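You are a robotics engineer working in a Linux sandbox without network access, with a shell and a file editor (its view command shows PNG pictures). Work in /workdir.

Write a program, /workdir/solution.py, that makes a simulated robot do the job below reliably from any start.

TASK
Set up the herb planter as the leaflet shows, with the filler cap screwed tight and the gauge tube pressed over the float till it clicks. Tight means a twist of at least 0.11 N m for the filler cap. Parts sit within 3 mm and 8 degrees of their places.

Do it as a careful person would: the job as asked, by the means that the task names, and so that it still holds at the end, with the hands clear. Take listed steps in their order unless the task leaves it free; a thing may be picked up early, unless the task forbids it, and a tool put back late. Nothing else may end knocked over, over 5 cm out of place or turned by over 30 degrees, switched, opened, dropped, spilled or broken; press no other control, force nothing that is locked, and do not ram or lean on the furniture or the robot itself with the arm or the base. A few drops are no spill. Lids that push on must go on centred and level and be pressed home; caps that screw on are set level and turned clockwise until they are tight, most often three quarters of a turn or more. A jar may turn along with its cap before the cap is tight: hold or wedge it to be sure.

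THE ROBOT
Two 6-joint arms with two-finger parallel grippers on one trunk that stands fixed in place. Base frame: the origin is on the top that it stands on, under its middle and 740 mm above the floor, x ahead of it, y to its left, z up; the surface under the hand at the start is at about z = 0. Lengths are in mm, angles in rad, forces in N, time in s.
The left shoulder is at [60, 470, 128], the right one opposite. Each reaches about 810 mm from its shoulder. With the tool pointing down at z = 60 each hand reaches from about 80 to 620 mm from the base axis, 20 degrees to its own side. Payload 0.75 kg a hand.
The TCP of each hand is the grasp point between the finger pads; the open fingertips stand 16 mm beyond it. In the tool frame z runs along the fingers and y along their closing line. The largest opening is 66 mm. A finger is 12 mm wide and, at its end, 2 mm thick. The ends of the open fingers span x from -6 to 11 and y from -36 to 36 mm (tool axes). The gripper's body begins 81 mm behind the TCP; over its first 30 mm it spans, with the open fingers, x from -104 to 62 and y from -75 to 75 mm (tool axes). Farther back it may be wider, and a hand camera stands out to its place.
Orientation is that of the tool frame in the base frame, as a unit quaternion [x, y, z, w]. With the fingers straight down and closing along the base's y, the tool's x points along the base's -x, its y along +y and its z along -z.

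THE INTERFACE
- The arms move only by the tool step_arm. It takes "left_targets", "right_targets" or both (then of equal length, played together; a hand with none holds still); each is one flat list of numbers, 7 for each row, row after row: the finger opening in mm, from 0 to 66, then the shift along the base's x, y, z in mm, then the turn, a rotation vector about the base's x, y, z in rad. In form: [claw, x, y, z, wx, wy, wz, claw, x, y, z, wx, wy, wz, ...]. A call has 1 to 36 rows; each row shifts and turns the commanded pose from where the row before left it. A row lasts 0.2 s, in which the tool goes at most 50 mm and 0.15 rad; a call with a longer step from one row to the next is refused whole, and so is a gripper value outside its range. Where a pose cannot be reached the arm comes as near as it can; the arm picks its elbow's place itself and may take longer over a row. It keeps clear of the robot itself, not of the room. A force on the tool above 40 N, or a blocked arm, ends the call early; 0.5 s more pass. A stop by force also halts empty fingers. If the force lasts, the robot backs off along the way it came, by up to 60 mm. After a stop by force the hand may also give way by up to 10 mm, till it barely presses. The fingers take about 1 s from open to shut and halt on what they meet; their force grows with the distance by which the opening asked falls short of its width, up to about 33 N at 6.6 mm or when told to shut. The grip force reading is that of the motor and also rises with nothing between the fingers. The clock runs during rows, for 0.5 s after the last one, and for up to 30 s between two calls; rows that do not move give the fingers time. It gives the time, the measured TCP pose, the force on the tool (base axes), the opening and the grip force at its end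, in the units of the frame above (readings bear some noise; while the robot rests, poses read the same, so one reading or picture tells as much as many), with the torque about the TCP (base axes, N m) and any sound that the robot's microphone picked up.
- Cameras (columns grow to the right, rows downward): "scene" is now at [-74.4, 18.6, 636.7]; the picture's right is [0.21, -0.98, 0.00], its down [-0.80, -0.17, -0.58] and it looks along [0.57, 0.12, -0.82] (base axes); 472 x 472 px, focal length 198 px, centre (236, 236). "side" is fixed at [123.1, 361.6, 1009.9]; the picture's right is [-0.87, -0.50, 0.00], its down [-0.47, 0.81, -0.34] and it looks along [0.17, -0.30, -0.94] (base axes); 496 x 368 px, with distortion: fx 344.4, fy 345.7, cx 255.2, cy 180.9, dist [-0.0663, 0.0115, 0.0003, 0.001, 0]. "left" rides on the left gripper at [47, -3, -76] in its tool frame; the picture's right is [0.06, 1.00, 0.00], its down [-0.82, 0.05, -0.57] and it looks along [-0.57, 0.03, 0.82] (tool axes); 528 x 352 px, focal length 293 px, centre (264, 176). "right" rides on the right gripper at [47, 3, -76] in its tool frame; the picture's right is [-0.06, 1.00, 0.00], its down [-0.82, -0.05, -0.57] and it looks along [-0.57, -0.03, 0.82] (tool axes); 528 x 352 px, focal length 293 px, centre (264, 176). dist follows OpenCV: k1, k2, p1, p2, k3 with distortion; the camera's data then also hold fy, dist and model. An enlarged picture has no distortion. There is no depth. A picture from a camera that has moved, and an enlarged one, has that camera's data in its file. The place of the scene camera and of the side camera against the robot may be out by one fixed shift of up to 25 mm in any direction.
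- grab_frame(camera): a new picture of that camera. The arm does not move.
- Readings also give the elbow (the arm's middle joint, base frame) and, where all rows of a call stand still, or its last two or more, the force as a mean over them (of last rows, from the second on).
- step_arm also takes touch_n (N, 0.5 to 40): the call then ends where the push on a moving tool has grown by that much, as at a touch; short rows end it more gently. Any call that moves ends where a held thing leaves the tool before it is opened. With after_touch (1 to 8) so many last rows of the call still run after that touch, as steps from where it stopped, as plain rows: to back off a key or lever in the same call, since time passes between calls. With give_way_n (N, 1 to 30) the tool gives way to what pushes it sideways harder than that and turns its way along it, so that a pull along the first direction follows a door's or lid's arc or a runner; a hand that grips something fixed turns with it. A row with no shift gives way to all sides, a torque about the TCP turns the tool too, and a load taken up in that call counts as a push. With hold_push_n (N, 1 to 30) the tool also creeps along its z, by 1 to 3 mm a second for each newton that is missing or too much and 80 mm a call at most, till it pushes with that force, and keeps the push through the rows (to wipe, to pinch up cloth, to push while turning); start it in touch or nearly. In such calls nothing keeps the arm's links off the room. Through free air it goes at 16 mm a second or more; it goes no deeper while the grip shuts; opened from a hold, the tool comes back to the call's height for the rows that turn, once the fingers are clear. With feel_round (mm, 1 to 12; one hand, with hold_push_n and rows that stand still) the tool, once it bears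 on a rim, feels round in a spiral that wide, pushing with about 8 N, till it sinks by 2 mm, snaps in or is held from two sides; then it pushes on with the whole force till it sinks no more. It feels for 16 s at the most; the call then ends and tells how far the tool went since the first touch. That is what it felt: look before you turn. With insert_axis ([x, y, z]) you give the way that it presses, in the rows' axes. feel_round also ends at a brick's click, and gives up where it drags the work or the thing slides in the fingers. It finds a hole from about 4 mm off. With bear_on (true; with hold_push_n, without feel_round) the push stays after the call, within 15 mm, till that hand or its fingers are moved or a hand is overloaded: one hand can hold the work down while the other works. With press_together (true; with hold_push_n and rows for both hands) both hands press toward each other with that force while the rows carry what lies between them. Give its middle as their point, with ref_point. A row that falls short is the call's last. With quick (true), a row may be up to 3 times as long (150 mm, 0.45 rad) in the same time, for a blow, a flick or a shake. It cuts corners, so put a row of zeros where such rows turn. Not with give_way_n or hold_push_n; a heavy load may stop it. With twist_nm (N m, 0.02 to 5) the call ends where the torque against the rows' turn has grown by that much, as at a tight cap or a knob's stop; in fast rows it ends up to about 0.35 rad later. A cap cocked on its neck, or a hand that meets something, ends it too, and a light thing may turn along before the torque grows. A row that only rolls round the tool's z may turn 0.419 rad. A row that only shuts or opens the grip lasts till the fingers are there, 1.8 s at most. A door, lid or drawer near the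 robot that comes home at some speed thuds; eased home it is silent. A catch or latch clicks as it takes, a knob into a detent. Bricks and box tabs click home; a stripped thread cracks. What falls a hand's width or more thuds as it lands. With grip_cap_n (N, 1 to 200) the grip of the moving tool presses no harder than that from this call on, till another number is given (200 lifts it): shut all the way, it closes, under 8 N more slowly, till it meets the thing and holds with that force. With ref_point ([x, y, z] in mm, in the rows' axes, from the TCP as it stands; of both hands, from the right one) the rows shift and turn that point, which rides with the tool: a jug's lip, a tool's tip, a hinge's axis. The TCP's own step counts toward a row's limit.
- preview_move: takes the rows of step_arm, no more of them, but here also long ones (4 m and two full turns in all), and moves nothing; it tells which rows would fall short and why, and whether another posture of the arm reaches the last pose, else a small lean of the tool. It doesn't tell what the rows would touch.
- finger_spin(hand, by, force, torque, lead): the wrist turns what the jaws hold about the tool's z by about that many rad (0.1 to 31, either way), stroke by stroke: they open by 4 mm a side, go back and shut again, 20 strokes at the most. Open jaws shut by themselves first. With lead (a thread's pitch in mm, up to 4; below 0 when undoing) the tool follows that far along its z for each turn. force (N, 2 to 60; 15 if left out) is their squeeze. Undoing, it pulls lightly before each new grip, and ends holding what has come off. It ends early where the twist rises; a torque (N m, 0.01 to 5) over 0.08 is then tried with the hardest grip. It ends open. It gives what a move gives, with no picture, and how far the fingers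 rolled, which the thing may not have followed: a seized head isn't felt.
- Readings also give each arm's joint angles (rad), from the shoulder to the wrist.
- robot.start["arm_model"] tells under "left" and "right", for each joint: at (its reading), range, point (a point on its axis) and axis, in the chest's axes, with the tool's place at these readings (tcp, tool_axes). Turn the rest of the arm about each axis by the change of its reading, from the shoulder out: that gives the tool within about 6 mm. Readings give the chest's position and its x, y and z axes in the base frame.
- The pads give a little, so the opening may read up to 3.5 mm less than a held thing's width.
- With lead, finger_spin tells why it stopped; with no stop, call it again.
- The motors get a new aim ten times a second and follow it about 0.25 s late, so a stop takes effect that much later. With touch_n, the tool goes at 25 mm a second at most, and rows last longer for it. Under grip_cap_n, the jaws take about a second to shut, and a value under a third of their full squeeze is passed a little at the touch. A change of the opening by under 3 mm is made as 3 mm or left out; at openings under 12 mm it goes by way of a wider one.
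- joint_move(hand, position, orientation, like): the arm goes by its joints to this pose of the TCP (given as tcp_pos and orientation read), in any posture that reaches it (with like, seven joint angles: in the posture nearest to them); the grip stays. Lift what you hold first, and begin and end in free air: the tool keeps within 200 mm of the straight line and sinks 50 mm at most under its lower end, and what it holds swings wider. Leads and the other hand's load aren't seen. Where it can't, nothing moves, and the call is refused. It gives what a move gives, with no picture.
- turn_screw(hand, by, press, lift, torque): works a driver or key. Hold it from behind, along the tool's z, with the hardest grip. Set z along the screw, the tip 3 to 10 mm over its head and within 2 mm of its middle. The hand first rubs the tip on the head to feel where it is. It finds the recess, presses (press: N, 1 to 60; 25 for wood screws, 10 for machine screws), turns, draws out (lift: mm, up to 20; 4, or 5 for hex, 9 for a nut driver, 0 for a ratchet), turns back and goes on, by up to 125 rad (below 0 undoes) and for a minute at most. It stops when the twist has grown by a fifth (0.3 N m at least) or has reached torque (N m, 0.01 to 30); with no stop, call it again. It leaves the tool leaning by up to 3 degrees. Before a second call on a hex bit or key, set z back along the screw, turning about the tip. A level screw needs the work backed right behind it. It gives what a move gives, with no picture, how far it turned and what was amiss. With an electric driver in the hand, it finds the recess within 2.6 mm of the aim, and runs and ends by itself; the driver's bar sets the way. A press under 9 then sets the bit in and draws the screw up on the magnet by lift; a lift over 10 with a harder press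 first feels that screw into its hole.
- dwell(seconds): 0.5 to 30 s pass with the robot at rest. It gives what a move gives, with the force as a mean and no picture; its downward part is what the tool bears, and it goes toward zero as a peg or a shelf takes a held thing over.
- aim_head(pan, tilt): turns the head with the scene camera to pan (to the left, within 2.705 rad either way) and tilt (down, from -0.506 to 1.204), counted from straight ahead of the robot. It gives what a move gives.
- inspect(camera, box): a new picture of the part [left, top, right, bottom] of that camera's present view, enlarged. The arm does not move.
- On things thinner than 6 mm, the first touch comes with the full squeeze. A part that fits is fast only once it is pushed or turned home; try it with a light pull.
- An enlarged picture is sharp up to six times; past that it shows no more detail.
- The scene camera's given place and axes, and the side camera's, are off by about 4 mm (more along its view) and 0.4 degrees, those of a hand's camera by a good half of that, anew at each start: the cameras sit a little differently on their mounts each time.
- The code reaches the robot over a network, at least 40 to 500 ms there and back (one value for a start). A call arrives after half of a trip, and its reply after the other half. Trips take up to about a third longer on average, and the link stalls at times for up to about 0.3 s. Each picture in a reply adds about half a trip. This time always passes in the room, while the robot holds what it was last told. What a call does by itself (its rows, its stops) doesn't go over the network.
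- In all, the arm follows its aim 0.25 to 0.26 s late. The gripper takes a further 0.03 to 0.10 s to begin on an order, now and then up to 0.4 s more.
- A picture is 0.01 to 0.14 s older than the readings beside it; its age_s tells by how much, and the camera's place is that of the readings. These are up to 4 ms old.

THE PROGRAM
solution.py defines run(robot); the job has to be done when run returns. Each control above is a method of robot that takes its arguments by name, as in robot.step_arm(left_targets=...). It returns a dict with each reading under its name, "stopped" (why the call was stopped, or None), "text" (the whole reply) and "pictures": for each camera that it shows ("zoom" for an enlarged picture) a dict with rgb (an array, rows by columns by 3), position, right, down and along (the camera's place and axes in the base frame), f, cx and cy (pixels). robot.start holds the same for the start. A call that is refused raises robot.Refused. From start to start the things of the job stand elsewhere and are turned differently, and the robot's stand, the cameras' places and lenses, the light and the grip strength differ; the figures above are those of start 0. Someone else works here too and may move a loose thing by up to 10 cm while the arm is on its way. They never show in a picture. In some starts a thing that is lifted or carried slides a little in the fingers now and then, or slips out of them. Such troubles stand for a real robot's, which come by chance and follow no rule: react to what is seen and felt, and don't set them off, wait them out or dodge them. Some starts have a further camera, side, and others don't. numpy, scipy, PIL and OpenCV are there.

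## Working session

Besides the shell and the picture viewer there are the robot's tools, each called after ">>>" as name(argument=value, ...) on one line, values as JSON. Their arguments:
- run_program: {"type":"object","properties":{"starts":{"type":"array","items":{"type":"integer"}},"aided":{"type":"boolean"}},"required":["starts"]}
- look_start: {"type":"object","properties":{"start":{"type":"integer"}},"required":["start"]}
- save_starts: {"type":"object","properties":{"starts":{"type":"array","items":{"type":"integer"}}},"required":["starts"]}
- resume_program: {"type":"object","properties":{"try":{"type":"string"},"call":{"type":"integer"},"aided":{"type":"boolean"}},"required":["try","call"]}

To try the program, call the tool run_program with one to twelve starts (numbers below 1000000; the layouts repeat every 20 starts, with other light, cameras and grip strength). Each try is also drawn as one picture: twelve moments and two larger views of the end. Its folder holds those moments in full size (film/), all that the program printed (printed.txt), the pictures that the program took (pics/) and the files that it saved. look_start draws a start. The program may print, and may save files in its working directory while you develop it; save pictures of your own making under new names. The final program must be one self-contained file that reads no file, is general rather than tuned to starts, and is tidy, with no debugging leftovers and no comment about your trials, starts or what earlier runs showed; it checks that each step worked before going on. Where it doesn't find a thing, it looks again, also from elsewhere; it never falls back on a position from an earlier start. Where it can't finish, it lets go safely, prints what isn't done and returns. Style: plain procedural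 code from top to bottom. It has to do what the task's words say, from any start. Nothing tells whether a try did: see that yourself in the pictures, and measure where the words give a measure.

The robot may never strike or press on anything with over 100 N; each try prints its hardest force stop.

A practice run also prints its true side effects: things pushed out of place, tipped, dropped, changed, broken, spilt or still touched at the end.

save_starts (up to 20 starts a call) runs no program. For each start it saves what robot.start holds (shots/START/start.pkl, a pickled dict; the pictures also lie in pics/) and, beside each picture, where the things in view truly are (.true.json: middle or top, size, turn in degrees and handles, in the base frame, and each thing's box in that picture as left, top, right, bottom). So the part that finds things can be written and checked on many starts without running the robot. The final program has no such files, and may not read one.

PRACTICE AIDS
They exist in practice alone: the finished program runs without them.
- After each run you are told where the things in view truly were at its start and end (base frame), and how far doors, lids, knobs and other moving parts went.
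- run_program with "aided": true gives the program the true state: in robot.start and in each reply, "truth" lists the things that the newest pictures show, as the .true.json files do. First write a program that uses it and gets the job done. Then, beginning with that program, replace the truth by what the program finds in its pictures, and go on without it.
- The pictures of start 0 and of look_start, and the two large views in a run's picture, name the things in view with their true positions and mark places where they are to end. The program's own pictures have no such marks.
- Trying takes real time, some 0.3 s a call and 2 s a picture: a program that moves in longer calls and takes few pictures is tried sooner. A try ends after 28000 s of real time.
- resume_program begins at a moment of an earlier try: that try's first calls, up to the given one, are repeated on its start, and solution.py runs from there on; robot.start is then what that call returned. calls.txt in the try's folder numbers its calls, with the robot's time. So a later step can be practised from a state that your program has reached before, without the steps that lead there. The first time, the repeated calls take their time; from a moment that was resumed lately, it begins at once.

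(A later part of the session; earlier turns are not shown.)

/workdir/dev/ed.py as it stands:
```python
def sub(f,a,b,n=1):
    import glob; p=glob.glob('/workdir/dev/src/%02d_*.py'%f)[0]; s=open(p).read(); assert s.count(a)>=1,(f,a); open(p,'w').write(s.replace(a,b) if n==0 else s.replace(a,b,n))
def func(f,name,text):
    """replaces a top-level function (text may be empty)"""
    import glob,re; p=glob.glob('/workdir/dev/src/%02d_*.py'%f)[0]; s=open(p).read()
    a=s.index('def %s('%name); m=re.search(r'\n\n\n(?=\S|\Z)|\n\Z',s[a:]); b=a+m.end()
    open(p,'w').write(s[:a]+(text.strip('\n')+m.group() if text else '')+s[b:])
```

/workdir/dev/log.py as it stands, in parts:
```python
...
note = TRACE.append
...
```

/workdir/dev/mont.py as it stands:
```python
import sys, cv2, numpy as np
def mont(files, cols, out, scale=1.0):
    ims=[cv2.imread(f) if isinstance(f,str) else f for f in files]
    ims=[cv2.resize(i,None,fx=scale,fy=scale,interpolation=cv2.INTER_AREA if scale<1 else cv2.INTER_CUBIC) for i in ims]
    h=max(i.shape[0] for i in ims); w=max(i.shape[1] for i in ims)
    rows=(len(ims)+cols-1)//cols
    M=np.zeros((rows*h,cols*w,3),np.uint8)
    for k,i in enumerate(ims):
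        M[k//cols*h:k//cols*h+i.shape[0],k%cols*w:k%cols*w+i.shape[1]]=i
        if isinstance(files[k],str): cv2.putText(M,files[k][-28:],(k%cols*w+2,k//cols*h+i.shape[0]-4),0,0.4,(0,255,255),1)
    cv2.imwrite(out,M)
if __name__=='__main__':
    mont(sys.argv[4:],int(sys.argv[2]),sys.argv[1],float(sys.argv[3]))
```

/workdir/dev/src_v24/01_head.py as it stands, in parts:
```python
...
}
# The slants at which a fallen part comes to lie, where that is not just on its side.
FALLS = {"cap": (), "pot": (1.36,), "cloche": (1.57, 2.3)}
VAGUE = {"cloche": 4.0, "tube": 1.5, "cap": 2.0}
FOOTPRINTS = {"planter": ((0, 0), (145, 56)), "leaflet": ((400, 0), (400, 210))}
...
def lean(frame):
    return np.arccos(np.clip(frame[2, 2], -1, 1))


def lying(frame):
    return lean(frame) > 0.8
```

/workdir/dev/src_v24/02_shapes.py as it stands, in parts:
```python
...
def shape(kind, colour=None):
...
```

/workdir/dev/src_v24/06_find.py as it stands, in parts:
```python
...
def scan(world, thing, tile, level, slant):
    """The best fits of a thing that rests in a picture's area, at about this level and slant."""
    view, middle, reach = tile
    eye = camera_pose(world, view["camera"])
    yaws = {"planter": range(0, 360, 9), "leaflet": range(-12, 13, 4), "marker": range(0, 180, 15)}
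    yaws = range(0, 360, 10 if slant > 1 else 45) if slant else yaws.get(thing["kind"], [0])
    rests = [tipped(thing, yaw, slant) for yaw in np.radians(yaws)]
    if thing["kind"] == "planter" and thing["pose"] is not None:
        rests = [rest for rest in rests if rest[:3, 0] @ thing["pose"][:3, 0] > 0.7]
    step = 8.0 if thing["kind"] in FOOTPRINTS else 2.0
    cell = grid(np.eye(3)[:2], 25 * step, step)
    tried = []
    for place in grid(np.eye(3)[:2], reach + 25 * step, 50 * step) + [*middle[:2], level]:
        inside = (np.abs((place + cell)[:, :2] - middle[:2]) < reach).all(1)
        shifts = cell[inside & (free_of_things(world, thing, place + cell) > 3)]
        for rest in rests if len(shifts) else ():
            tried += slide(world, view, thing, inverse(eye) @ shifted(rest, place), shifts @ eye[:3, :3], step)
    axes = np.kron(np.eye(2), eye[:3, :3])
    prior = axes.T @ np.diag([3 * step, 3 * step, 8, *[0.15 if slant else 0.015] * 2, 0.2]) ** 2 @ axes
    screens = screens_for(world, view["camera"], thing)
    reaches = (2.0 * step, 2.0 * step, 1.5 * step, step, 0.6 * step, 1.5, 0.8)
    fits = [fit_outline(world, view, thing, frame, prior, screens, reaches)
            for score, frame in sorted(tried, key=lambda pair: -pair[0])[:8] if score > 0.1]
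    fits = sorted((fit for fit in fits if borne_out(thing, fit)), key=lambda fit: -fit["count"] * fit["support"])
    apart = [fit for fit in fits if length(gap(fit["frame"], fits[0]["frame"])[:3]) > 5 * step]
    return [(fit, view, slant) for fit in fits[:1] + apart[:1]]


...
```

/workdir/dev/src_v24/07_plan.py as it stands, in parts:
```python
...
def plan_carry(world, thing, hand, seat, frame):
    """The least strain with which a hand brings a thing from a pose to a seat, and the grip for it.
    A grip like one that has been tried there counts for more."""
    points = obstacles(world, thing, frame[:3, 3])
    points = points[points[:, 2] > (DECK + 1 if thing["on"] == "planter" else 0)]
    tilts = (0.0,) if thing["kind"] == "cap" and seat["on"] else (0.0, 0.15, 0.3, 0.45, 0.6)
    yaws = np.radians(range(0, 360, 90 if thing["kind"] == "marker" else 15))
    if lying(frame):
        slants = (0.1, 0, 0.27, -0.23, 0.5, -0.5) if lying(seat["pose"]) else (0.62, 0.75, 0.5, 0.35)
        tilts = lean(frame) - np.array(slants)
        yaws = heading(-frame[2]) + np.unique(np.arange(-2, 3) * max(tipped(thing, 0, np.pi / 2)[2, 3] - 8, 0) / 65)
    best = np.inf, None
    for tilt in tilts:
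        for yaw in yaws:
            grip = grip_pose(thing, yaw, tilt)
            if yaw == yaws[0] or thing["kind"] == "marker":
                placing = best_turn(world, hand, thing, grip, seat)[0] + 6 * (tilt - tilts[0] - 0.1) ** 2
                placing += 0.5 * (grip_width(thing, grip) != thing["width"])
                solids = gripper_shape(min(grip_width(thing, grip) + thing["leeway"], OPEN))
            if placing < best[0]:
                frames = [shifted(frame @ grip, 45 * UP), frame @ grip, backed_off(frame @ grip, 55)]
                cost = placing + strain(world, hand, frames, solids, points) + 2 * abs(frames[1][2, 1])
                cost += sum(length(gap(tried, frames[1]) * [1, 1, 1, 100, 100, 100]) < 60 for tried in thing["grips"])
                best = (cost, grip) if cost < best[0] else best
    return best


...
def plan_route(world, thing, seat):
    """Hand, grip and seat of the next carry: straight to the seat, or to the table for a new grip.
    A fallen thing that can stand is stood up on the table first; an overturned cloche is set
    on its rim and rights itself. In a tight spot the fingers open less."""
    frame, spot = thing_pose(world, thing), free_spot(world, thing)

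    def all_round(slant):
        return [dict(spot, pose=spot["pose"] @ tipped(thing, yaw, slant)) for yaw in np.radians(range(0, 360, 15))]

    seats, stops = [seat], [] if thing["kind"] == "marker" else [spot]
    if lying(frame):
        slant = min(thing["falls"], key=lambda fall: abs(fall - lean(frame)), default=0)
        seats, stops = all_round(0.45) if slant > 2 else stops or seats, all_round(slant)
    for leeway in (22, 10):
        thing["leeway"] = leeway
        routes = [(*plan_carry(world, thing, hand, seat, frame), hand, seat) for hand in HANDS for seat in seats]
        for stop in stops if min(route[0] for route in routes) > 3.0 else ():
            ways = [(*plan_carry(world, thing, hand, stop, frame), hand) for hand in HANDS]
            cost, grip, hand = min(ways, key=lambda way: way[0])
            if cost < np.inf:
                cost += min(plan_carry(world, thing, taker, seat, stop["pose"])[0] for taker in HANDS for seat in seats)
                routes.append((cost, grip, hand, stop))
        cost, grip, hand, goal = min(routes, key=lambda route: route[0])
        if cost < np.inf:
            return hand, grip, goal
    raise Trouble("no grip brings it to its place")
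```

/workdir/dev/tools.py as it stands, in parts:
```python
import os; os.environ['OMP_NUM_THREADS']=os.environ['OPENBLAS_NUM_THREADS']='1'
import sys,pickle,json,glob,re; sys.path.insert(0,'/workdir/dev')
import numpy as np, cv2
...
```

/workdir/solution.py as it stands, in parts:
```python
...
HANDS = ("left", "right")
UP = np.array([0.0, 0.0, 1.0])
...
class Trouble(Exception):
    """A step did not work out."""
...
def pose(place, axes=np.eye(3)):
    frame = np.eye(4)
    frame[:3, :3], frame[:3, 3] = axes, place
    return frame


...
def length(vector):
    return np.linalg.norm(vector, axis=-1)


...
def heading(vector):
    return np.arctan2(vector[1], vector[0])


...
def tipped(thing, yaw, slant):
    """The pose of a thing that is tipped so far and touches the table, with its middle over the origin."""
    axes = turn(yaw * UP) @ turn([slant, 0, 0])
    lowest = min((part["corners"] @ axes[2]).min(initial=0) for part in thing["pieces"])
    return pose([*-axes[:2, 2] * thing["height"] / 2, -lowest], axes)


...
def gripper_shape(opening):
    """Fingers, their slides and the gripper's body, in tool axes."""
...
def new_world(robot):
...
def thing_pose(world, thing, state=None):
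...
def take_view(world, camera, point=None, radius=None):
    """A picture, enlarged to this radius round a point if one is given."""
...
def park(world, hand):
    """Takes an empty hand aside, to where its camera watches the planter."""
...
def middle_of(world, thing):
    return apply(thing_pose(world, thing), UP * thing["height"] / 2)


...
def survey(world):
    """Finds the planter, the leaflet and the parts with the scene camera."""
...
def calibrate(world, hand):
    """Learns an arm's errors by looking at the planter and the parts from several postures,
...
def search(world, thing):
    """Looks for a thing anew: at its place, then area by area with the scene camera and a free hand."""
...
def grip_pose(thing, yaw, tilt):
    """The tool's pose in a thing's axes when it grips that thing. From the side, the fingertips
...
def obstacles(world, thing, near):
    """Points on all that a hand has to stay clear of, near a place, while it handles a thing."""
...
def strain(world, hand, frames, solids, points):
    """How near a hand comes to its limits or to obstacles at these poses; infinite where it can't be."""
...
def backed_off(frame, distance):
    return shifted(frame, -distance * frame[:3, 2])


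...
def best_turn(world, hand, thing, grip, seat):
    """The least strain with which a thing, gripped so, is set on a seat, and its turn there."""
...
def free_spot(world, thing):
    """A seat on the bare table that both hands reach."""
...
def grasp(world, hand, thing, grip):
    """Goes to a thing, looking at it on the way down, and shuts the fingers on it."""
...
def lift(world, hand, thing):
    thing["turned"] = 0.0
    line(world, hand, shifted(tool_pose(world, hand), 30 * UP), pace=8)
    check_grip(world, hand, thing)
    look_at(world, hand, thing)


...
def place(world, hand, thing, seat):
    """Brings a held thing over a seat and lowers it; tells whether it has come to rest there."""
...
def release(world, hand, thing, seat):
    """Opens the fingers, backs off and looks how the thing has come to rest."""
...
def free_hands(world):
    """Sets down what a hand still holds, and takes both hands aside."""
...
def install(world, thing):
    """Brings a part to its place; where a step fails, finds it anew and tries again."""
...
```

```bash
cd /workdir && cat dev/src/03_state.py; cat dev/t7.py; cat dev/lie.py
```

```text
# ---------------------------------------------------------------- what is known

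# An arm's share of the filter: joint offsets, flex, stand, camera mount, and this posture's play.
OFFSET, FLEX, STAND, MOUNT, PLAY = (np.arange(6) + 6 * k for k in range(5))
ARM_DOUBT = np.array([0.015, 0.025, 0.025, 0.04, 0.04, 0.07] + [0.01, 0.015, 0.04, 0.04, 0.03, 0.03]
                     + [0.7] * 3 + [0.002] * 3 + [2.5] * 3 + [0.005] * 3 + [0.0006] * 6)


def camera_axes(picture):
    u, _, v = np.linalg.svd(np.c_[picture["right"], picture["down"], picture["along"]])
    return pose(picture["position"], u @ v)


def new_arm(start, hand, first):
    model = start["arm_model"][hand]
    points = np.array(model["point"])[JOINTS]
    signs = np.where([1, 0, 0, 1, 0, 1], np.sign(model["axis"][0][2]), 1.0)
    upper = points[2] - points[1]
    outward = turn(signs[0] * model["at"][0] * UP)[:, 0]
    bend = np.arctan2(upper @ outward, upper[2]) - model["at"][1]
    limits = np.array(model["range"])[JOINTS]
    limits[[2, 4], 0] = bend + 0.3, 0.2  # elbow and wrist are never quite straight
    tool = pose(start[hand + "_tcp_pos"], np.array(model["tool_axes"]).T)
    return dict(slots=first + np.arange(30), signs=signs, limits=limits, bend=bend,
                shoulder=points[1] + np.round(start["chest position"]), upper=length(upper),
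                fore=length(points[4] - points[2]), wrist=length(model["tcp"] - points[4]),
                mount=inverse(tool) @ camera_axes(start["pictures"][hand]),
                wound=np.zeros(6), push=0.0, grip=OPEN, parked=False)


def new_world(robot):
    start = robot.start
    world = dict(robot=robot, things={}, white={}, scene=np.arange(60, 66),
                 arms={hand: new_arm(start, hand, 30 * k) for k, hand in enumerate(HANDS)},
                 lens=dict(start["pictures"]))
    listed = [(kind, kind, None) for kind in ("planter", "leaflet", "cap", "float", "tube")]
    for number, colour in enumerate(COLOURS, 1):
        listed += [(colour + " pot", "pot", colour), (colour + " marker", "marker", colour),
                   (f"cloche {number}", "cloche", None)]
    for k, (name, kind, colour) in enumerate(listed):
        world["things"][name] = dict(
            KINDS[kind], name=name, kind=kind, pieces=shape(kind, colour), falls=FALLS.get(kind, (1.57,)),
            slots=66 + 6 * k + np.arange(6), pose=None, on=None, in_holder=kind in ("marker", "float", "tube"),
            fast=False, turned=0.0, grips=[])
    doubt = np.concatenate([ARM_DOUBT, ARM_DOUBT, [13] * 3, [0.008] * 3, np.zeros(6 * len(listed))])
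    world["state"], world["cov"] = np.zeros(len(doubt)), np.diag(doubt ** 2)
    take_readings(world, start)
    for arm in world["arms"].values():
        arm["goal"] = arm["joints"]
    return world


def take_readings(world, reply):
    world["reply"] = reply
    for hand, arm in world["arms"].items():
        joints = np.array(reply[hand + "_joint angles"])[JOINTS] * arm["signs"]
        frame, rates = forward(arm, joints)
        rest = reply[hand + "_tcp_pos"] - frame[:3, 3]
        arm["joints"] = joints + rates[:3].T @ np.linalg.solve(rates[:3] @ rates[:3].T + 1e5 * np.eye(3), rest)
        arm["opening"] = reply[hand + "_width"]


def forward(arm, joints):
    """The tool's pose at these joint angles, and how it changes with each of them."""
    waist = turn(joints[0] * UP)
    side = waist[:, 1]
    fore = turn((joints[1] + joints[2]) * side) @ waist
    rolled = fore @ turn(joints[3] * UP)
    axes = rolled @ turn([0, joints[4], 0]) @ turn(joints[5] * UP)
    elbow = arm["shoulder"] + arm["upper"] * turn((joints[1] + arm["bend"]) * side)[:, 2]
    wrist = elbow + arm["fore"] * fore[:, 2]
    tcp = wrist + arm["wrist"] * axes[:, 2]
    spins = np.array([UP, side, side, fore[:, 2], rolled[:, 1], axes[:, 2]])
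    levers = tcp - np.array([arm["shoulder"], arm["shoulder"], elbow, wrist, wrist, wrist])
    return pose(tcp, axes), np.vstack([np.cross(spins, levers).T, spins.T])


def backward(arm, frame):
    """Joint angles for a tool pose, elbow up; a pose too far off gives a stretched arm."""
    reach = frame[:3, 3] - arm["wrist"] * frame[:3, 2] - arm["shoulder"]
    upper, fore = arm["upper"], arm["fore"]
    fold = np.arccos(np.clip((reach @ reach - upper ** 2 - fore ** 2) / (2 * upper * fore), -1, 1))
    pitch = np.arctan2(length(reach[:2]), reach[2]) - np.arctan2(fore * np.sin(fold), upper + fore * np.cos(fold))
    rest = (turn(heading(reach) * UP) @ turn([0, pitch + fold, 0])).T @ frame[:3, :3]
    return np.array([heading(reach), pitch - arm["bend"], fold + arm["bend"], heading(rest[:, 2]),
                     lean(rest), np.arctan2(rest[2, 1], -rest[2, 0])])


def loads(frame, rates, offset=(0, 0, -120)):
    """How hard a weight at this point of the tool pulls on each joint, for a lever of 300 mm."""
    return -(rates[2] + np.cross(rates[3:].T, frame[:3, :3] @ offset)[:, 2]) / 300


def tool_pose(world, hand, joints=None, state=None):
    """Where the tool truly is at these readings."""
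    arm = world["arms"][hand]
    joints = arm["joints"] if joints is None else joints
    errors = (world["state"] if state is None else state)[arm["slots"]]
    frame, rates = forward(arm, joints)
    weight = loads(frame, rates)
    bent = joints + errors[OFFSET] + errors[PLAY]
    bent[1:5] += errors[FLEX[:4]] * weight[1:5]
    bent[3:5] += errors[FLEX[4:]] * (loads(frame, rates, (-30, 0, -120)) - weight)[3:5]
    return nudged(pose(arm["shoulder"]), errors[STAND]) @ shifted(forward(arm, bent)[0], -arm["shoulder"])


def joints_for(world, hand, frame):
    """The readings at which the tool truly has this pose."""
    arm = world["arms"][hand]
    wanted = backward(arm, frame)
    joints = wanted.copy()
    for _ in range(3):
        joints += wrap(wanted - backward(arm, tool_pose(world, hand, joints)))
    return joints


def camera_pose(world, camera, state=None):
    state = world["state"] if state is None else state
    if camera == "scene":
        return nudged(camera_axes(world["lens"]["scene"]), state[world["scene"]])
    return tool_pose(world, camera, state=state) @ mount_pose(world, camera, state)


def mount_pose(world, hand, state):
    arm = world["arms"][hand]
    return nudged(arm["mount"], state[arm["slots"][MOUNT]])


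def own_pose(world, thing, state=None):
    """A thing's pose on what bears it: the table, the planter or a hand."""
    state = world["state"] if state is None else state
    return nudged(thing["pose"], state[thing["slots"]]) if len(thing["slots"]) else thing["pose"]


def thing_pose(world, thing, state=None):
    frame = own_pose(world, thing, state)
    if thing["on"] in HANDS:
        return tool_pose(world, thing["on"], state=state) @ frame
    if thing["on"] == "planter":
        return own_pose(world, world["things"]["planter"], state) @ frame
    return frame


def forget(world, slots, doubt):
    world["state"][slots] = 0
    world["cov"][slots, :] = 0
    world["cov"][:, slots] = 0
    loosen(world, slots, doubt)


def loosen(world, slots, doubt):
    """Adds doubt: a list of deviations, or a matrix whose columns are independent errors."""
    doubt = np.diag(doubt) if np.ndim(doubt) == 1 else doubt
    world["cov"][np.ix_(slots, slots)] += doubt @ doubt.T


def assume(world, thing, on, frame, doubt):
    thing["on"], thing["pose"] = on, frame
    forget(world, thing["slots"], doubt)


def seen_from(world, camera, thing, state):
    """A thing's pose in a camera's axes, and how it changes with the state."""
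    def relative(values):
        if thing["on"] == camera:
            return inverse(mount_pose(world, camera, values)) @ own_pose(world, thing, values)
        return inverse(camera_pose(world, camera, values)) @ thing_pose(world, thing, values)

    shares = {"scene": world["scene"], "planter": world["things"]["planter"]["slots"], None: [],
              **{hand: arm["slots"] for hand, arm in world["arms"].items()}}
    frame, rates = relative(state), np.zeros((6, len(state)))
    for slot in {*thing["slots"], *shares[camera], *shares[thing["on"]]}:
        moved = state.copy()
        moved[slot] += 1e-4
        rates[:, slot] = gap(relative(moved), frame) / 1e-4
    return frame, rates


def absorb(world, camera, thing, fit, limit=np.inf):
    """Kalman update from a fitted outline; a fit that is too much of a surprise is left out."""
    state, cov = world["state"], world["cov"]
    size = max(thing["radius"], thing["height"] / 2)
    flaws = np.c_[np.diag([0.08] * 3 + [0.12 / size] * 3), np.append(fit["frame"][:3, 3], [0] * 3) * 0.2 / size]
    flaws = VAGUE.get(thing["kind"], 1.0) * fit["rows"] @ flaws
    noise = np.eye(6) + flaws @ flaws.T
    guess = state
    for _ in range(3):
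        frame, rates = seen_from(world, camera, thing, guess)
        rates = fit["rows"] @ rates
        news = rates @ (guess - state) - fit["rest"] - fit["rows"] @ gap(frame, fit["frame"])
        spread = np.linalg.inv(rates @ cov @ rates.T + noise)
        gain = cov @ rates.T @ spread
        guess, before = state + gain @ news, guess
        if np.abs(guess - before).max() < 0.5:
            break
    fit["surprise"] = news @ spread @ news
    if fit["surprise"] > limit:
        return False
    keep = np.eye(len(state)) - gain @ rates
    world["state"], world["cov"] = guess, keep @ cov @ keep.T + gain @ noise @ gain.T
    return True



# ---- dev only: lets parts fall, to practise picking them up again
def job(robot):
    import random
    say = print; globals()["print"] = lambda *a: note("\n%d >> %s" % (len(robot.log), " ".join(map(str, a))))
    world = new_world(robot); survey(world)
    for hand in HANDS: calibrate(world, hand)
    rng = random.Random(int(robot.start["pictures"]["scene"]["rgb"].sum())); oplace = place; dropped = set()
    def place2(world, hand, thing, seat):
        if thing["name"] in dropped: return oplace(world, hand, thing, seat)
        dropped.add(thing["name"]); P = thing_pose(world, thing)[:3, 3]
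        for _ in range(20):
            d = rng.uniform(0, 1) * (seat_pose(world, seat)[:3, 3] - P) * [1, 1, 0]
            if free_of_things(world, thing, (P + d)[None])[0] > 45: break
        else: d = 0 * d
        line(world, hand, aloft(world, hand, tool_pose(world, hand)))
        f = shifted(tool_pose(world, hand), d); line(world, hand, aloft(world, hand, f))
        if thing["kind"] in ("pot", "cloche"):
            line(world, hand, aloft(world, hand, f @ pose((0, 0, 0), turn([0, -0.6, 0]))))
        line(world, hand, shifted(tool_pose(world, hand), -25 * UP))
        set_grip(world, hand, OPEN); note("\n%d >> DROP %s" % (len(robot.log), thing["name"])); raise Trouble("dropped")
    globals()["place"] = place2
    for name in ("orange pot", "blue pot", "blue marker", "cloche 1", "cloche 2", "float", "tube"):
        try: install(world, world["things"][name])
        except Trouble as t:
            say("GIVE UP", name)
            try: free_hands(world)
            except Trouble as t:
                for hand in HANDS: set_grip(world, hand, OPEN)
                free_hands(world)
    free_hands(world)
"""lie.py lie|move [N]: how often a fallen or moved part has a route"""
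from tools import *
from multiprocessing import Pool
import time
def one(f):
    w,V,T=pickle.load(open(f,'rb')); out=[]; rng=np.random.default_rng(len(f)+int(f.split('_')[-1][:-4]))
    for n,t in w['things'].items(): t.update(KINDS[t['kind']],pieces=shape(t['kind'],n.split()[0]),grips=[],falls=FALLS.get(t['kind'],(1.57,)))
    for a in w['arms'].values(): a['limits'][[2,4],0]=a['bend']+.3,.2
    for n in STEPS:
        t=w['things'][n]; P=thing_pose(w,t)[:3,3]; S=free_spot(w,t)['pose'][:3,3]; G=seat_pose(w,seat_of(t))[:3,3]*[1,1,0]
        lie=sys.argv[1]=='lie'
        for where in (['tray','path']+['spot']*(t['kind'] not in('pot','marker')))*(n!='cap') if lie else ['tray','tray']*(not t['in_holder'])+['spot']*(t['kind'] not in('pot','marker')):
            for _ in range(500):
                base={'tray':P,'spot':S,'path':G+rng.uniform()*((P if t['kind'] in('pot','marker') else S)-G)}[where]
                if lie:
                    F=upright(base+[*rng.normal(size=2)*35,0],0)@tipped(t,rng.uniform(0,6.28),t['falls'][-1])
                    if free_of_things(w,t,apply(F,[[0,0,8],[0,0,30],[0,0,45]])).min()>t['radius']*.9: break
                else:
                    a=rng.uniform(0,6.28); F=upright(base+rng.uniform(30,100)*np.array([np.cos(a),np.sin(a),0]),0)
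                    if free_of_things(w,t,F[None,:3,3]).min()>t['radius']+10: break
            assume(w,t,None,F,np.zeros(6)); t0=time.time()
            try: h,g,s=plan_route(w,t,seat_of(t)); ok=t['leeway']
            except Trouble: ok=0; pickle.dump((dict(w,lens=None),n),open('/tmp/no_%s_%s_%s_%s.pkl'%(sys.argv[1],f[5:-4],n.replace(' ',''),where),'wb'))
            out.append((t['kind'],where,ok,f[5:-4],F[:2,3].round(),time.time()-t0))
        assume(w,t,'planter',seat_of(t)['pose'],np.zeros(6))
    return out
if __name__=='__main__':
    for f in glob.glob('/tmp/no_%s*'%sys.argv[1]): os.remove(f)
    R=sum(Pool(2).map(one,sorted(glob.glob('ds/f_*.pkl'))[:int((sys.argv[2:] or [99])[0])],1),[])
    for k in ('cap','pot','marker','cloche','float','tube'):
        for b in ('tray','path','spot'):
            r=[x for x in R if x[0]==k and x[1]==b]
            if r: print(k,b,len(r),'ok %.2f wide %.2f'%(np.mean([x[2]>0 for x in r]),np.mean([x[2]>20 for x in r])),'t %.0f'%max(x[5] for x in r),*['%s%s'%x[3:5] for x in r if not x[2]][:5])
```

```bash
cd /workdir && ls -d runs/* | sed 's/runs.//; s/_.*//' | uniq -c | tr '\n' ';'; echo; grep -l "left the tool\|not in the fingers" runs/*/printed.txt | wc -l; grep "left the tool\|not in the fingers" runs/*/printed.txt | sed 's/runs.//; s/.printed.txt//; s/: the held.*//' | cut -c1-80; nproc; df -h /workdir | tail -1
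```

```text
      1 004;      1 005;      2 006;      1 007;      6 008;      3 009;      2 010;      3 011;      4 012;      3 013;     12 014;      1 015;      1 016;      1 017;     12 018;     12 019;      5 020;     12 021;      8 022;     12 023;     12 024;      4 025;      6 026;     12 027;      8 028;      6 029;     12 030;      3 031;     12 032;
21
013_start3:blue pot: stopped in row 5 (left hand)
014_start17:cloche 2: stopped in row 7 (left hand)
014_start5:tube: stopped in row 6 (left hand)
018_start107:tube: stopped in row 8 (right hand)
019_start106:cloche 1: stopped in row 8 (right hand)
021_start135:cap: stopped in row 4 (left hand)
021_start138:cloche 1: stopped in row 6 (left hand)
021_start138:cloche 1: stopped in row 7 (left hand)
022_start142:float: stopped in row 8 (right hand)
022_start144:orange pot: stopped in row 7 (left hand)
022_start158:tube: it is not in the fingers
023_start161:float: it is not in the fingers
023_start162:yellow pot: stopped in row 6 (left hand)
030_start222:tube: it is not in the fingers
030_start226:float: it is not in the fingers
030_start230:blue pot: stopped in row 6 (left hand)
032_start233:float: it is not in the fingers
032_start233:tube: stopped in row 3 (left hand)
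032_start234:cloche 3: stopped in row 5 (right hand)
032_start239:yellow pot: stopped in row 5 (left hand)
032_start242:cloche 1: stopped in row 7 (right hand)
032_start243:yellow pot: stopped in row 6 (left hand)
032_start244:cloche 1: stopped in row 6 (right hand)
032_start244:cloche 1: stopped in row 6 (right hand)
2
/dev/vda        252G  9.9G   72G  13% /
```

```bash
cd /workdir && python3 - <<'E'
import sys; sys.path.insert(0,'/workdir/dev')
from ed import *
sub(1,'''# The slants at which a fallen part comes to lie, where that is not just on its side.
FALLS = {"cap": (), "pot": (1.36,), "cloche": (1.57, 2.3)}
''','''# The slants at which a fallen part comes to lie, where that is not just on its side,
# and the slant to which an overturned part is turned back in one grip.
FALLS = {"cap": (), "pot": (1.36, 3.0), "cloche": (1.57, 2.3)}
TURNED_BACK = {"pot": 1.65, "cloche": 0.45}
''')
sub(6,"10 if slant > 1 else 45","10 if np.sin(slant) > 0.5 else 45")
sub(7,'''        slants = (0.1, 0, 0.27, -0.23, 0.5, -0.5) if lying(seat["pose"]) else (0.62, 0.75, 0.5, 0.35)
        tilts = lean(frame) - np.array(slants)
        yaws =''','''        righting = lean(frame) - lean(seat["pose"]) > 0.7
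        tilts = lean(frame) - np.array((0.62, 0.75, 0.5, 0.35) if righting else (0.1, 0, 0.27, -0.23, 0.5, -0.5))
    if lying(frame) and lean(frame) < 2.7:
        yaws =''')
sub(7,'''all_round(0.45) if slant > 2''','''all_round(TURNED_BACK[thing["kind"]]) if slant > 2''')
sub(7,'''an overturned cloche is set
    on its rim and rights itself. In a tight spot the fingers open less."""''','''an overturned one is set on
    its rim, from where it settles. In a tight spot the fingers open less."""''')
E
cat dev/build.sh; cat dev/res.py; cat dev/tools.py | head -60; sed -n 236,250p runs/032_start243/calls.txt
```

```text
#!/bin/bash
# build.sh [dev tail file]: concatenates dev/src into solution.py (plus an optional dev-only tail)
cd /workdir; cat dev/src/*.py > dev/core.py; cat dev/core.py $@ > solution.py; python3 -m py_compile solution.py
"""res.py RUN CALL tail.py : solution.py = core + world as of that call + tail (defines go(world)) + log"""
from tools import *
import base64,zlib,subprocess
d,n,tail=sys.argv[1],int(sys.argv[2]),sys.argv[3]; f=f'/workdir/ds/w_{d}_{n}.pkl'
if not os.path.exists(f):
    ns,w,_=replay(rundir(d),quiet=True,stop=n)
    w=dict(w,robot=None,reply=None,lens={c:{k:v for k,v in p.items() if k!='rgb'}|dict(shape=p['rgb'].shape) for c,p in w['lens'].items()})
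    w['things']={k:{a:b for a,b in t.items() if a!='pieces' and a not in KINDS[t['kind']]} for k,t in w['things'].items()}
    w['arms']={k:{a:b for a,b in t.items() if a not in('pieces','shaped')} for k,t in w['arms'].items()}
    pickle.dump(w,open(f,'wb'))
blob=base64.b64encode(zlib.compress(open(f,'rb').read())).decode()
open('/tmp/load.py','w').write(f'''
import pickle,zlib,base64
def new_world(robot):
    w=pickle.loads(zlib.decompress(base64.b64decode("{blob}"))); w["robot"]=robot
    for p in w["lens"].values(): p["rgb"]=np.zeros(p["shape"])
    for n,t in w["things"].items(): t.setdefault("fast",False); t.setdefault("turned",0.); t.update(KINDS[t["kind"]],pieces=shape(t["kind"],n.split()[0]))
    take_readings(w,robot.start)
    for a in w["arms"].values(): let_be(a)
    return w
def run(robot):
    np.set_printoptions(precision=1,suppress=True,linewidth=200)
    go(new_world(robot))
''')
subprocess.run(['dev/build.sh','/tmp/load.py',tail,'dev/log.py'],cwd='/workdir')
import os; os.environ['OMP_NUM_THREADS']=os.environ['OPENBLAS_NUM_THREADS']='1'
import sys,pickle,json,glob,re; sys.path.insert(0,'/workdir/dev')
import numpy as np, cv2
import core; from core import *
from mont import mont
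if os.path.exists('/tmp/m.png'): os.remove('/tmp/m.png')
np.set_printoptions(precision=2,suppress=True,linewidth=200)
class Fake:
    def __init__(s,start): s.start=start
def mkview(pic,cam): return dict(pic,camera=cam,cues={})
def draw(world,view,items,scale=2,gain=1.3):
    im=cv2.resize(np.clip(view['rgb'][:,:,::-1]*gain,0,255).astype('u1'),None,fx=scale,fy=scale,interpolation=cv2.INTER_CUBIC)
    for thing,frame in items:
        tr=outline(view,thing,frame,screens_for(world,view['camera'],thing))
        if not tr: continue
        off,st,_,sc=edges_near(world,view,tr,frame,.8); good=(st>.35)&(np.abs(off)<1.5*sc+.3)
        for u,g in zip(pixels(view,apply(frame,np.vstack([t[1] for t in tr]))),good):
            cv2.circle(im,tuple(int(v) for v in((u+.5)*scale-.5)*16),int(10*scale),(0,255,0) if g else (255,0,255),-1,cv2.LINE_AA,4)
    return im
def shapefit(make,G,obs,its=6,sd=3.):
    """obs: dicts(world,view,thing,frame,prior,arg,screens); make(G,arg)->pieces"""
    K=list(G); G0=dict(G)
    for o in obs: o.setdefault('f0',o['frame'])
    for it in range(its):
        H=np.eye(len(K))/sd**2; b=H@np.array([G0[k]-G[k] for k in K]); cache={}; sup=[]; groups={}
        for o in obs:
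            a=o.get('arg')
            if a not in cache: cache[a]=[make(G,a)]+[make({**G,k:G[k]+.02},a) for k in K]
            th=dict(o['thing'],pieces=cache[a][0]); F=o['frame']; v=o['view']
            tr=outline(v,th,F,o['screens'])
            if not tr: continue
            P=np.vstack([t[1] for t in tr]); N=np.vstack([t[2] for t in tr]); eye=inverse(F)[:3,3]
            full=[np.vstack([piece_outline(p,F,eye)[0] for p in ps if p['cue']]) for ps in cache[a]]
            idx=np.argmin(length(P[:,None]-full[0]),1); u=pixels(v,apply(F,P))
            Jg=np.array([((pixels(v,apply(F,f[idx]))-u)*N).sum(1)/.02 for f in full[1:]]).T
            reach=[2.5,2,1.5,1.2,.8][min(it,4)]
            off,st,rates,sc=edges_near(o['world'],v,tr,F,reach); sg=sc
            w=np.clip(2*st-.6,0,1)/(1+(off/(sg*reach*2))**2)**2/sg**2*(np.abs(Jg).max(1)<4*v['f']/apply(F,P)[:,2])
            Jc=np.c_[rates[:,:6],Jg]; A=Jc.T@(Jc*w[:,None]); y=Jc.T@(w*off); sup.append(np.mean((st>.35)&(np.abs(off)<1.5*sg))); o['sup']=sup[-1]
            g=o.get('group',id(o))
            if g not in groups:
                S=np.linalg.inv(o['prior']); A[:6,:6]+=S; y[:6]-=S@gap(F,o['f0']); groups[g]=[[o],A,y]
            else: groups[g][0].append(o); groups[g][1]+=A; groups[g][2]+=y
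        for _,A,y in groups.values():
            X=A[6:,:6]@np.linalg.inv(A[:6,:6]); H+=A[6:,6:]-X@A[:6,6:]; b+=y[6:]-X@y[:6]
        x=np.linalg.solve(H,b)
        for os_,A,y in groups.values():
            F=nudged(os_[0]['frame'],np.linalg.solve(A[:6,:6],y[:6]-A[:6,6:]@x))
            for o in os_: o['frame']=F
        for k,d in zip(K,x): G[k]+=d
    s=np.sqrt(np.diag(np.linalg.inv(H)))
    print(len(sup),'support',np.round(np.mean(sup),2),' '.join(f'{k}={G[k]:.2f}({e:.2f})' for k,e in zip(K,s)))
    return G
def loadpic(path):
    j=json.load(open(path.replace('.png','.json'))); j['rgb']=cv2.imread(path)[:,:,::-1].copy(); return j
def truths(s):
    out={}
    for f in glob.glob(f'/workdir/shots/{s}/pics/*.true.json'):
        T=json.load(open(f)); T=T['things'] if isinstance(T,dict) else T
        for t in T: out[(t['name'],*t['centre'])]=t
236 553.3 s inspect
237 558.1 s step_arm
238 558.5 s grab_frame
239 577.4 s inspect
240 578.2 s inspect
241 582.8 s step_arm
242 583.2 s inspect
243 588.5 s step_arm
244 588.9 s grab_frame
245 602.8 s step_arm
246 603.3 s inspect
247 608.0 s step_arm
248 608.4 s grab_frame
249 632.0 s step_arm
250 632.5 s inspect
```

```bash
cd /workdir && cat > dev/t11.py <<'E'


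# ---- dev only: turns parts upside down, to practise picking them up again
def flip(world, thing, slant, tilts, spot):
    frame, best = thing_pose(world, thing), (np.inf,)
    points = obstacles(world, thing, frame[:3, 3]); thing["leeway"] = 16
    solids = gripper_shape(thing["width"] + 16)
    for hand in HANDS:
        for tilt in tilts:
            yaws = [heading(-frame[2])] if lying(frame) else np.radians(range(0, 360, 15))
            c1, yaw = min((strain(world, hand, [frame @ grip_pose(thing, y, tilt), backed_off(frame @ grip_pose(thing, y, tilt), 55)], solids, points), y) for y in yaws)
            grip = grip_pose(thing, yaw, tilt)
            for y in np.radians(range(0, 360, 15)):
                seat = dict(on=None, holder=False, pose=pose(spot) @ tipped(thing, y, slant))
                c = c1 + best_turn(world, hand, thing, grip, seat)[0]
                if c < best[0]: best = (c, hand, grip, seat)
    if best[0] == np.inf: raise Trouble("no flip")
    _, hand, grip, seat = best
    grasp(world, hand, thing, grip); lift(world, hand, thing); place(world, hand, thing, seat)
    try: release(world, hand, thing, seat)
    except Trouble: pass
    for c in ("scene", hand): take_view(world, c, middle_of(world, thing), 60)
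    park(world, hand); take_view(world, "scene", middle_of(world, thing), 60)
    t = [x for x in world["robot"].truth if x["name"].endswith(thing["kind"]) and length(middle_of(world, thing) - x["centre"]) < 50]
    return "%s call %d %s" % (thing["name"], len(world["robot"].log), [(x["centre"], x.get("tilt")) for x in t])
def job(robot):
    say = print; globals()["print"] = lambda *a: note("\n%d >> %s" % (len(robot.log), " ".join(map(str, a))))
    world = new_world(robot); survey(world)
    for hand in HANDS: calibrate(world, hand)
    for name in ("orange pot", "blue pot", "cap"):
        thing = world["things"][name]
        try:
            try:
                spot = free_spot(world, thing)["pose"][:3, 3]
                say(flip(world, thing, 1.36 if name != "cap" else 1.4, (0.65, 0.75, 0.85), spot))
                if name != "cap": search(world, thing)
                say(flip(world, thing, 2.8, (2.2, 2.3), spot))
            except Trouble as t:
                say(name, t); free_hands(world)
            search(world, thing)
            if name != "cap": install(world, thing)
        except Trouble as t:
            say("GIVE UP", name, t); free_hands(world)
    free_hands(world)
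E
dev/build.sh dev/log.py dev/t11.py
```

```text
(no output)
```

>>> run_program(starts=[245,246,247,248], aided=true)

```text
start 245: the program ran to its end; ended at 689 s after 330 calls; force stops 0; side effects: none; picture: runs/033_start245/film.png
truly, at the start (base frame, mm): herb planter middle [291.0, 127.0, 35.0], turned -7.0 degrees; orange basil pot middle [365.0, 345.0, 35.0], turned -93.0 degrees; orange basil marker middle [286.0, 445.0, 45.0], turned -93.0 degrees; small cloche middle [445.0, -150.0, 37.0], turned -90.0 degrees; blue parsley pot middle [281.0, 350.0, 35.0], turned -93.0 degrees; blue parsley marker middle [455.0, 435.0, 45.0], turned -93.0 degrees; small cloche middle [360.0, -150.0, 37.0], turned -90.0 degrees; yellow chives pot middle [450.0, 340.0, 35.0], turned -93.0 degrees; yellow chives marker middle [371.0, 440.0, 45.0], turned -93.0 degrees; small cloche middle [275.0, -150.0, 37.0], turned -90.0 degrees; red-tipped float middle [360.0, -245.0, 35.0], turned -90.0 degrees; gauge tube middle [445.0, -245.0, 38.0], turned -90.0 degrees; filler cap middle [275.0, -245.0, 13.0], turned -90.0 degrees; grey parts tray middle [360.0, -190.0, 8.0], turned -90.0 degrees; planter leaflet middle [630.0, 104.0, 133.0], turned -90.0 degrees; grey parts tray middle [368.0, 385.0, 10.0], turned -93.0 degrees
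truly, at the end (base frame, mm): herb planter middle [291.0, 127.0, 35.0], turned -7.0 degrees; orange basil pot middle [186.0, 125.0, 52.0], turned -12.0 degrees; orange basil marker middle [286.0, 445.0, 45.0], turned -93.0 degrees; small cloche middle [445.0, -150.0, 37.0], turned -90.0 degrees; blue parsley pot middle [254.0, 116.0, 52.0], turned 34.0 degrees; blue parsley marker middle [455.0, 435.0, 45.0], turned -93.0 degrees; small cloche middle [360.0, -150.0, 37.0], turned -90.0 degrees; yellow chives pot middle [450.0, 340.0, 35.0], turned -93.0 degrees; yellow chives marker middle [371.0, 440.0, 45.0], turned -93.0 degrees; small cloche middle [275.0, -150.0, 37.0], turned -90.0 degrees; red-tipped float middle [360.0, -245.0, 35.0], turned -90.0 degrees; gauge tube middle [445.0, -245.0, 38.0], turned -90.0 degrees; filler cap middle [179.0, 2.0, 16.0], turned 76.0 degrees; grey parts tray middle [360.0, -190.0, 8.0], turned -90.0 degrees; grey parts tray middle [368.0, 385.0, 10.0], turned -93.0 degrees
orange pot call 68 [([176.0, 4.0, 23.0], 78)]
orange pot no flip
blue pot call 202 [([177.0, -1.0, 23.0], 78)]
blue pot no flip
cap call 317 [([179.0, 2.0, 16.0], 90)]
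cap no flip

start 246: the program ran to its end; ended at 828 s after 358 calls; force stops 0; side effects: none; picture: runs/033_start246/film.png
truly, at the start (base frame, mm): herb planter middle [348.0, 116.0, 35.0], turned -86.0 degrees; orange basil pot middle [363.0, 376.0, 35.0], turned -95.0 degrees; orange basil marker middle [287.0, 478.0, 45.0], turned -95.0 degrees; small cloche middle [465.0, -197.0, 37.0], turned -95.0 degrees; blue parsley pot middle [278.0, 384.0, 35.0], turned -95.0 degrees; blue parsley marker middle [456.0, 462.0, 45.0], turned -95.0 degrees; small cloche middle [380.0, -188.0, 37.0], turned -95.0 degrees; yellow chives pot middle [447.0, 368.0, 35.0], turned -95.0 degrees; yellow chives marker middle [372.0, 470.0, 45.0], turned -95.0 degrees; small cloche middle [295.0, -180.0, 37.0], turned -95.0 degrees; red-tipped float middle [371.0, -283.0, 35.0], turned -95.0 degrees; gauge tube middle [456.0, -291.0, 38.0], turned -95.0 degrees; filler cap middle [286.0, -275.0, 13.0], turned -95.0 degrees; grey parts tray middle [376.0, -228.0, 8.0], turned -95.0 degrees; grey parts tray middle [366.0, 415.0, 10.0], turned -95.0 degrees
truly, at the end (base frame, mm): herb planter middle [348.0, 116.0, 35.0], turned -86.0 degrees; orange basil pot middle [325.0, 219.0, 52.0], turned 91.0 degrees; orange basil marker middle [287.0, 478.0, 45.0], turned -95.0 degrees; small cloche middle [465.0, -197.0, 37.0], turned -95.0 degrees; blue parsley pot middle [330.0, 150.0, 52.0], turned 140.0 degrees; blue parsley marker middle [456.0, 462.0, 45.0], turned -95.0 degrees; small cloche middle [380.0, -188.0, 37.0], turned -95.0 degrees; yellow chives pot middle [447.0, 368.0, 35.0], turned -95.0 degrees; yellow chives marker middle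 [372.0, 470.0, 45.0], turned -95.0 degrees; small cloche middle [295.0, -180.0, 37.0], turned -95.0 degrees; red-tipped float middle [371.0, -283.0, 35.0], turned -95.0 degrees; gauge tube middle [456.0, -291.0, 38.0], turned -95.0 degrees; filler cap middle [175.0, -5.0, 15.0], turned -152.0 degrees; grey parts tray middle [376.0, -228.0, 8.0], turned -95.0 degrees; grey parts tray middle [366.0, 415.0, 10.0], turned -95.0 degrees
orange pot call 69 [([176.0, -2.0, 23.0], 78)]
orange pot no flip
blue pot call 185 [([186.0, 5.0, 23.0], 78)]
blue pot no flip
cap call 302 [([175.0, -5.0, 15.0], 90)]
cap no flip
GIVE UP cap the cap is not to be seen

start 247: the program ran to its end; ended at 726 s after 335 calls; force stops 0; side effects: none; picture: runs/033_start247/film.png
truly, at the start (base frame, mm): herb planter middle [293.0, 181.0, 35.0], turned -2.0 degrees; orange basil pot middle [360.0, 358.0, 35.0], turned -89.0 degrees; orange basil marker middle [273.0, 451.0, 45.0], turned -89.0 degrees; small cloche middle [445.0, -150.0, 37.0], turned -90.0 degrees; blue parsley pot middle [275.0, 356.0, 35.0], turned -89.0 degrees; blue parsley marker middle [443.0, 455.0, 45.0], turned -89.0 degrees; small cloche middle [360.0, -150.0, 37.0], turned -90.0 degrees; yellow chives pot middle [445.0, 360.0, 35.0], turned -89.0 degrees; yellow chives marker middle [358.0, 453.0, 45.0], turned -89.0 degrees; small cloche middle [275.0, -150.0, 37.0], turned -90.0 degrees; red-tipped float middle [360.0, -245.0, 35.0], turned -90.0 degrees; gauge tube middle [445.0, -245.0, 38.0], turned -90.0 degrees; filler cap middle [275.0, -245.0, 13.0], turned -90.0 degrees; grey parts tray middle [360.0, -190.0, 8.0], turned -90.0 degrees; planter leaflet middle [610.0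, 122.0, 133.0], turned -89.0 degrees; grey parts tray middle [359.0, 398.0, 10.0], turned -89.0 degrees
truly, at the end (base frame, mm): herb planter middle [293.0, 181.0, 35.0], turned -2.0 degrees; orange basil pot middle [187.0, 168.0, 52.0], turned 122.0 degrees; orange basil marker middle [273.0, 451.0, 45.0], turned -89.0 degrees; small cloche middle [445.0, -150.0, 37.0], turned -90.0 degrees; blue parsley pot middle [257.0, 166.0, 52.0], turned 116.0 degrees; blue parsley marker middle [443.0, 455.0, 45.0], turned -89.0 degrees; small cloche middle [360.0, -150.0, 37.0], turned -90.0 degrees; yellow chives pot middle [445.0, 360.0, 35.0], turned -89.0 degrees; yellow chives marker middle [358.0, 453.0, 45.0], turned -89.0 degrees; small cloche middle [275.0, -150.0, 37.0], turned -90.0 degrees; red-tipped float middle [360.0, -245.0, 35.0], turned -90.0 degrees; gauge tube middle [445.0, -245.0, 38.0], turned -90.0 degrees; filler cap middle [180.0, -1.0, 16.0], turned 74.0 degrees; grey parts tray middle [360.0, -190.0, 8.0], turned -90.0 degrees; grey parts tray middle [359.0, 398.0, 10.0], turned -89.0 degrees
orange pot call 71 [([178.0, 1.0, 23.0], 78)]
orange pot no flip
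blue pot call 204 [([178.0, 2.0, 23.0], 78)]
blue pot no flip
cap call 323 [([180.0, -1.0, 16.0], 90)]
cap no flip

start 248: the program ran to its end; ended at 722 s after 361 calls; force stops 0; side effects: none; picture: runs/033_start248/film.png
truly, at the start (base frame, mm): herb planter middle [312.0, 92.0, 35.0], turned -83.0 degrees; orange basil pot middle [322.0, 329.0, 35.0], turned -87.0 degrees; orange basil marker middle [233.0, 420.0, 45.0], turned -87.0 degrees; small cloche middle [412.0, -182.0, 37.0], turned -89.0 degrees; blue parsley pot middle [237.0, 325.0, 35.0], turned -87.0 degrees; blue parsley marker middle [402.0, 428.0, 45.0], turned -87.0 degrees; small cloche middle [327.0, -183.0, 37.0], turned -89.0 degrees; yellow chives pot middle [407.0, 333.0, 35.0], turned -87.0 degrees; yellow chives marker middle [318.0, 424.0, 45.0], turned -87.0 degrees; small cloche middle [242.0, -184.0, 37.0], turned -89.0 degrees; red-tipped float middle [328.0, -278.0, 35.0], turned -89.0 degrees; gauge tube middle [413.0, -277.0, 38.0], turned -89.0 degrees; filler cap middle [244.0, -279.0, 13.0], turned -89.0 degrees; grey parts tray middle [328.0, -223.0, 8.0], turned -89.0 degrees; grey parts tray middle [320.0, 369.0, 10.0], turned -87.0 degrees
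truly, at the end (base frame, mm): herb planter middle [312.0, 92.0, 35.0], turned -83.0 degrees; orange basil pot middle [283.0, 194.0, 52.0], turned 33.0 degrees; orange basil marker middle [233.0, 420.0, 45.0], turned -87.0 degrees; small cloche middle [412.0, -182.0, 37.0], turned -89.0 degrees; blue parsley pot middle [292.0, 126.0, 52.0], turned -52.0 degrees; blue parsley marker middle [402.0, 428.0, 45.0], turned -87.0 degrees; small cloche middle [327.0, -183.0, 37.0], turned -89.0 degrees; yellow chives pot middle [407.0, 333.0, 35.0], turned -87.0 degrees; yellow chives marker middle [318.0, 424.0, 45.0], turned -87.0 degrees; small cloche middle [242.0, -184.0, 37.0], turned -89.0 degrees; red-tipped float middle [328.0, -278.0, 35.0], turned -89.0 degrees; gauge tube middle [413.0, -277.0, 38.0], turned -89.0 degrees; filler cap middle [178.0, -1.0, 16.0], turned -165.0 degrees; grey parts tray middle [328.0, -223.0, 8.0], turned -89.0 degrees; grey parts tray middle [320.0, 369.0, 10.0], turned -87.0 degrees
orange pot call 68 [([175.0, 1.0, 23.0], 78)]
orange pot no flip
blue pot call 186 [([171.0, -6.0, 23.0], 78)]
blue pot no flip
cap call 309 [([178.0, -1.0, 16.0], 90)]
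cap no flip
GIVE UP cap the cap is not to be seen
```

```bash
cd /workdir; cat > /tmp/v.py <<'E'
import cv2,numpy as np,sys,glob
ims=[]
for a in sys.argv[2:]:
    d,ns=a.split(':')
    for n in ns.split(','):
        f=glob.glob('runs/0%s_start%s/pics/%03d_*.png'%(*d.split('_'),int(n)))
        if not f: continue
        im=cv2.imread(f[0]); h,w=im.shape[:2]; im=(255*(im/255.)**0.7).astype('u1')
        c=np.zeros((264,352,3),np.uint8); s=min(352/w,264/h); im=cv2.resize(im,(int(w*s),int(h*s)),interpolation=cv2.INTER_AREA); c[:im.shape[0],:im.shape[1]]=im
        cv2.putText(c,d+' '+n,(5,20),0,0.6,(0,0,255),2); ims.append(c)
k=int(sys.argv[1])
while len(ims)%k: ims.append(ims[0]*0)
cv2.imwrite('/tmp/m.png',np.vstack([np.hstack(ims[i:i+k]) for i in range(0,len(ims),k)]))
E
cp /tmp/v.py dev/v.py; for s in 245 247; do ls runs/033_start$s/pics/*.png | sed 's/.*\///; s/.png//' | sort -n | tail -16 | tr '\n' ' '; echo; done; ls ds/f_*.pkl | wc -l
```

```text
344_right 350_zoom 351_zoom 352_zoom 355_zoom 356_zoom 357_zoom 358_zoom 359_zoom 360_zoom 362_left 363_zoom 364_zoom 365_zoom 366_zoom 367_zoom 
350_zoom 351_right 356_zoom 357_zoom 358_zoom 362_zoom 363_zoom 364_zoom 365_zoom 366_zoom 367_zoom 369_left 370_zoom 371_zoom 372_zoom 373_zoom 
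26
```

```bash
cd /workdir && python3 dev/v.py 4 33_245:351,352,355,362,363,364 33_247:357,362,370,371,372,373
```

```text
(no output)
```

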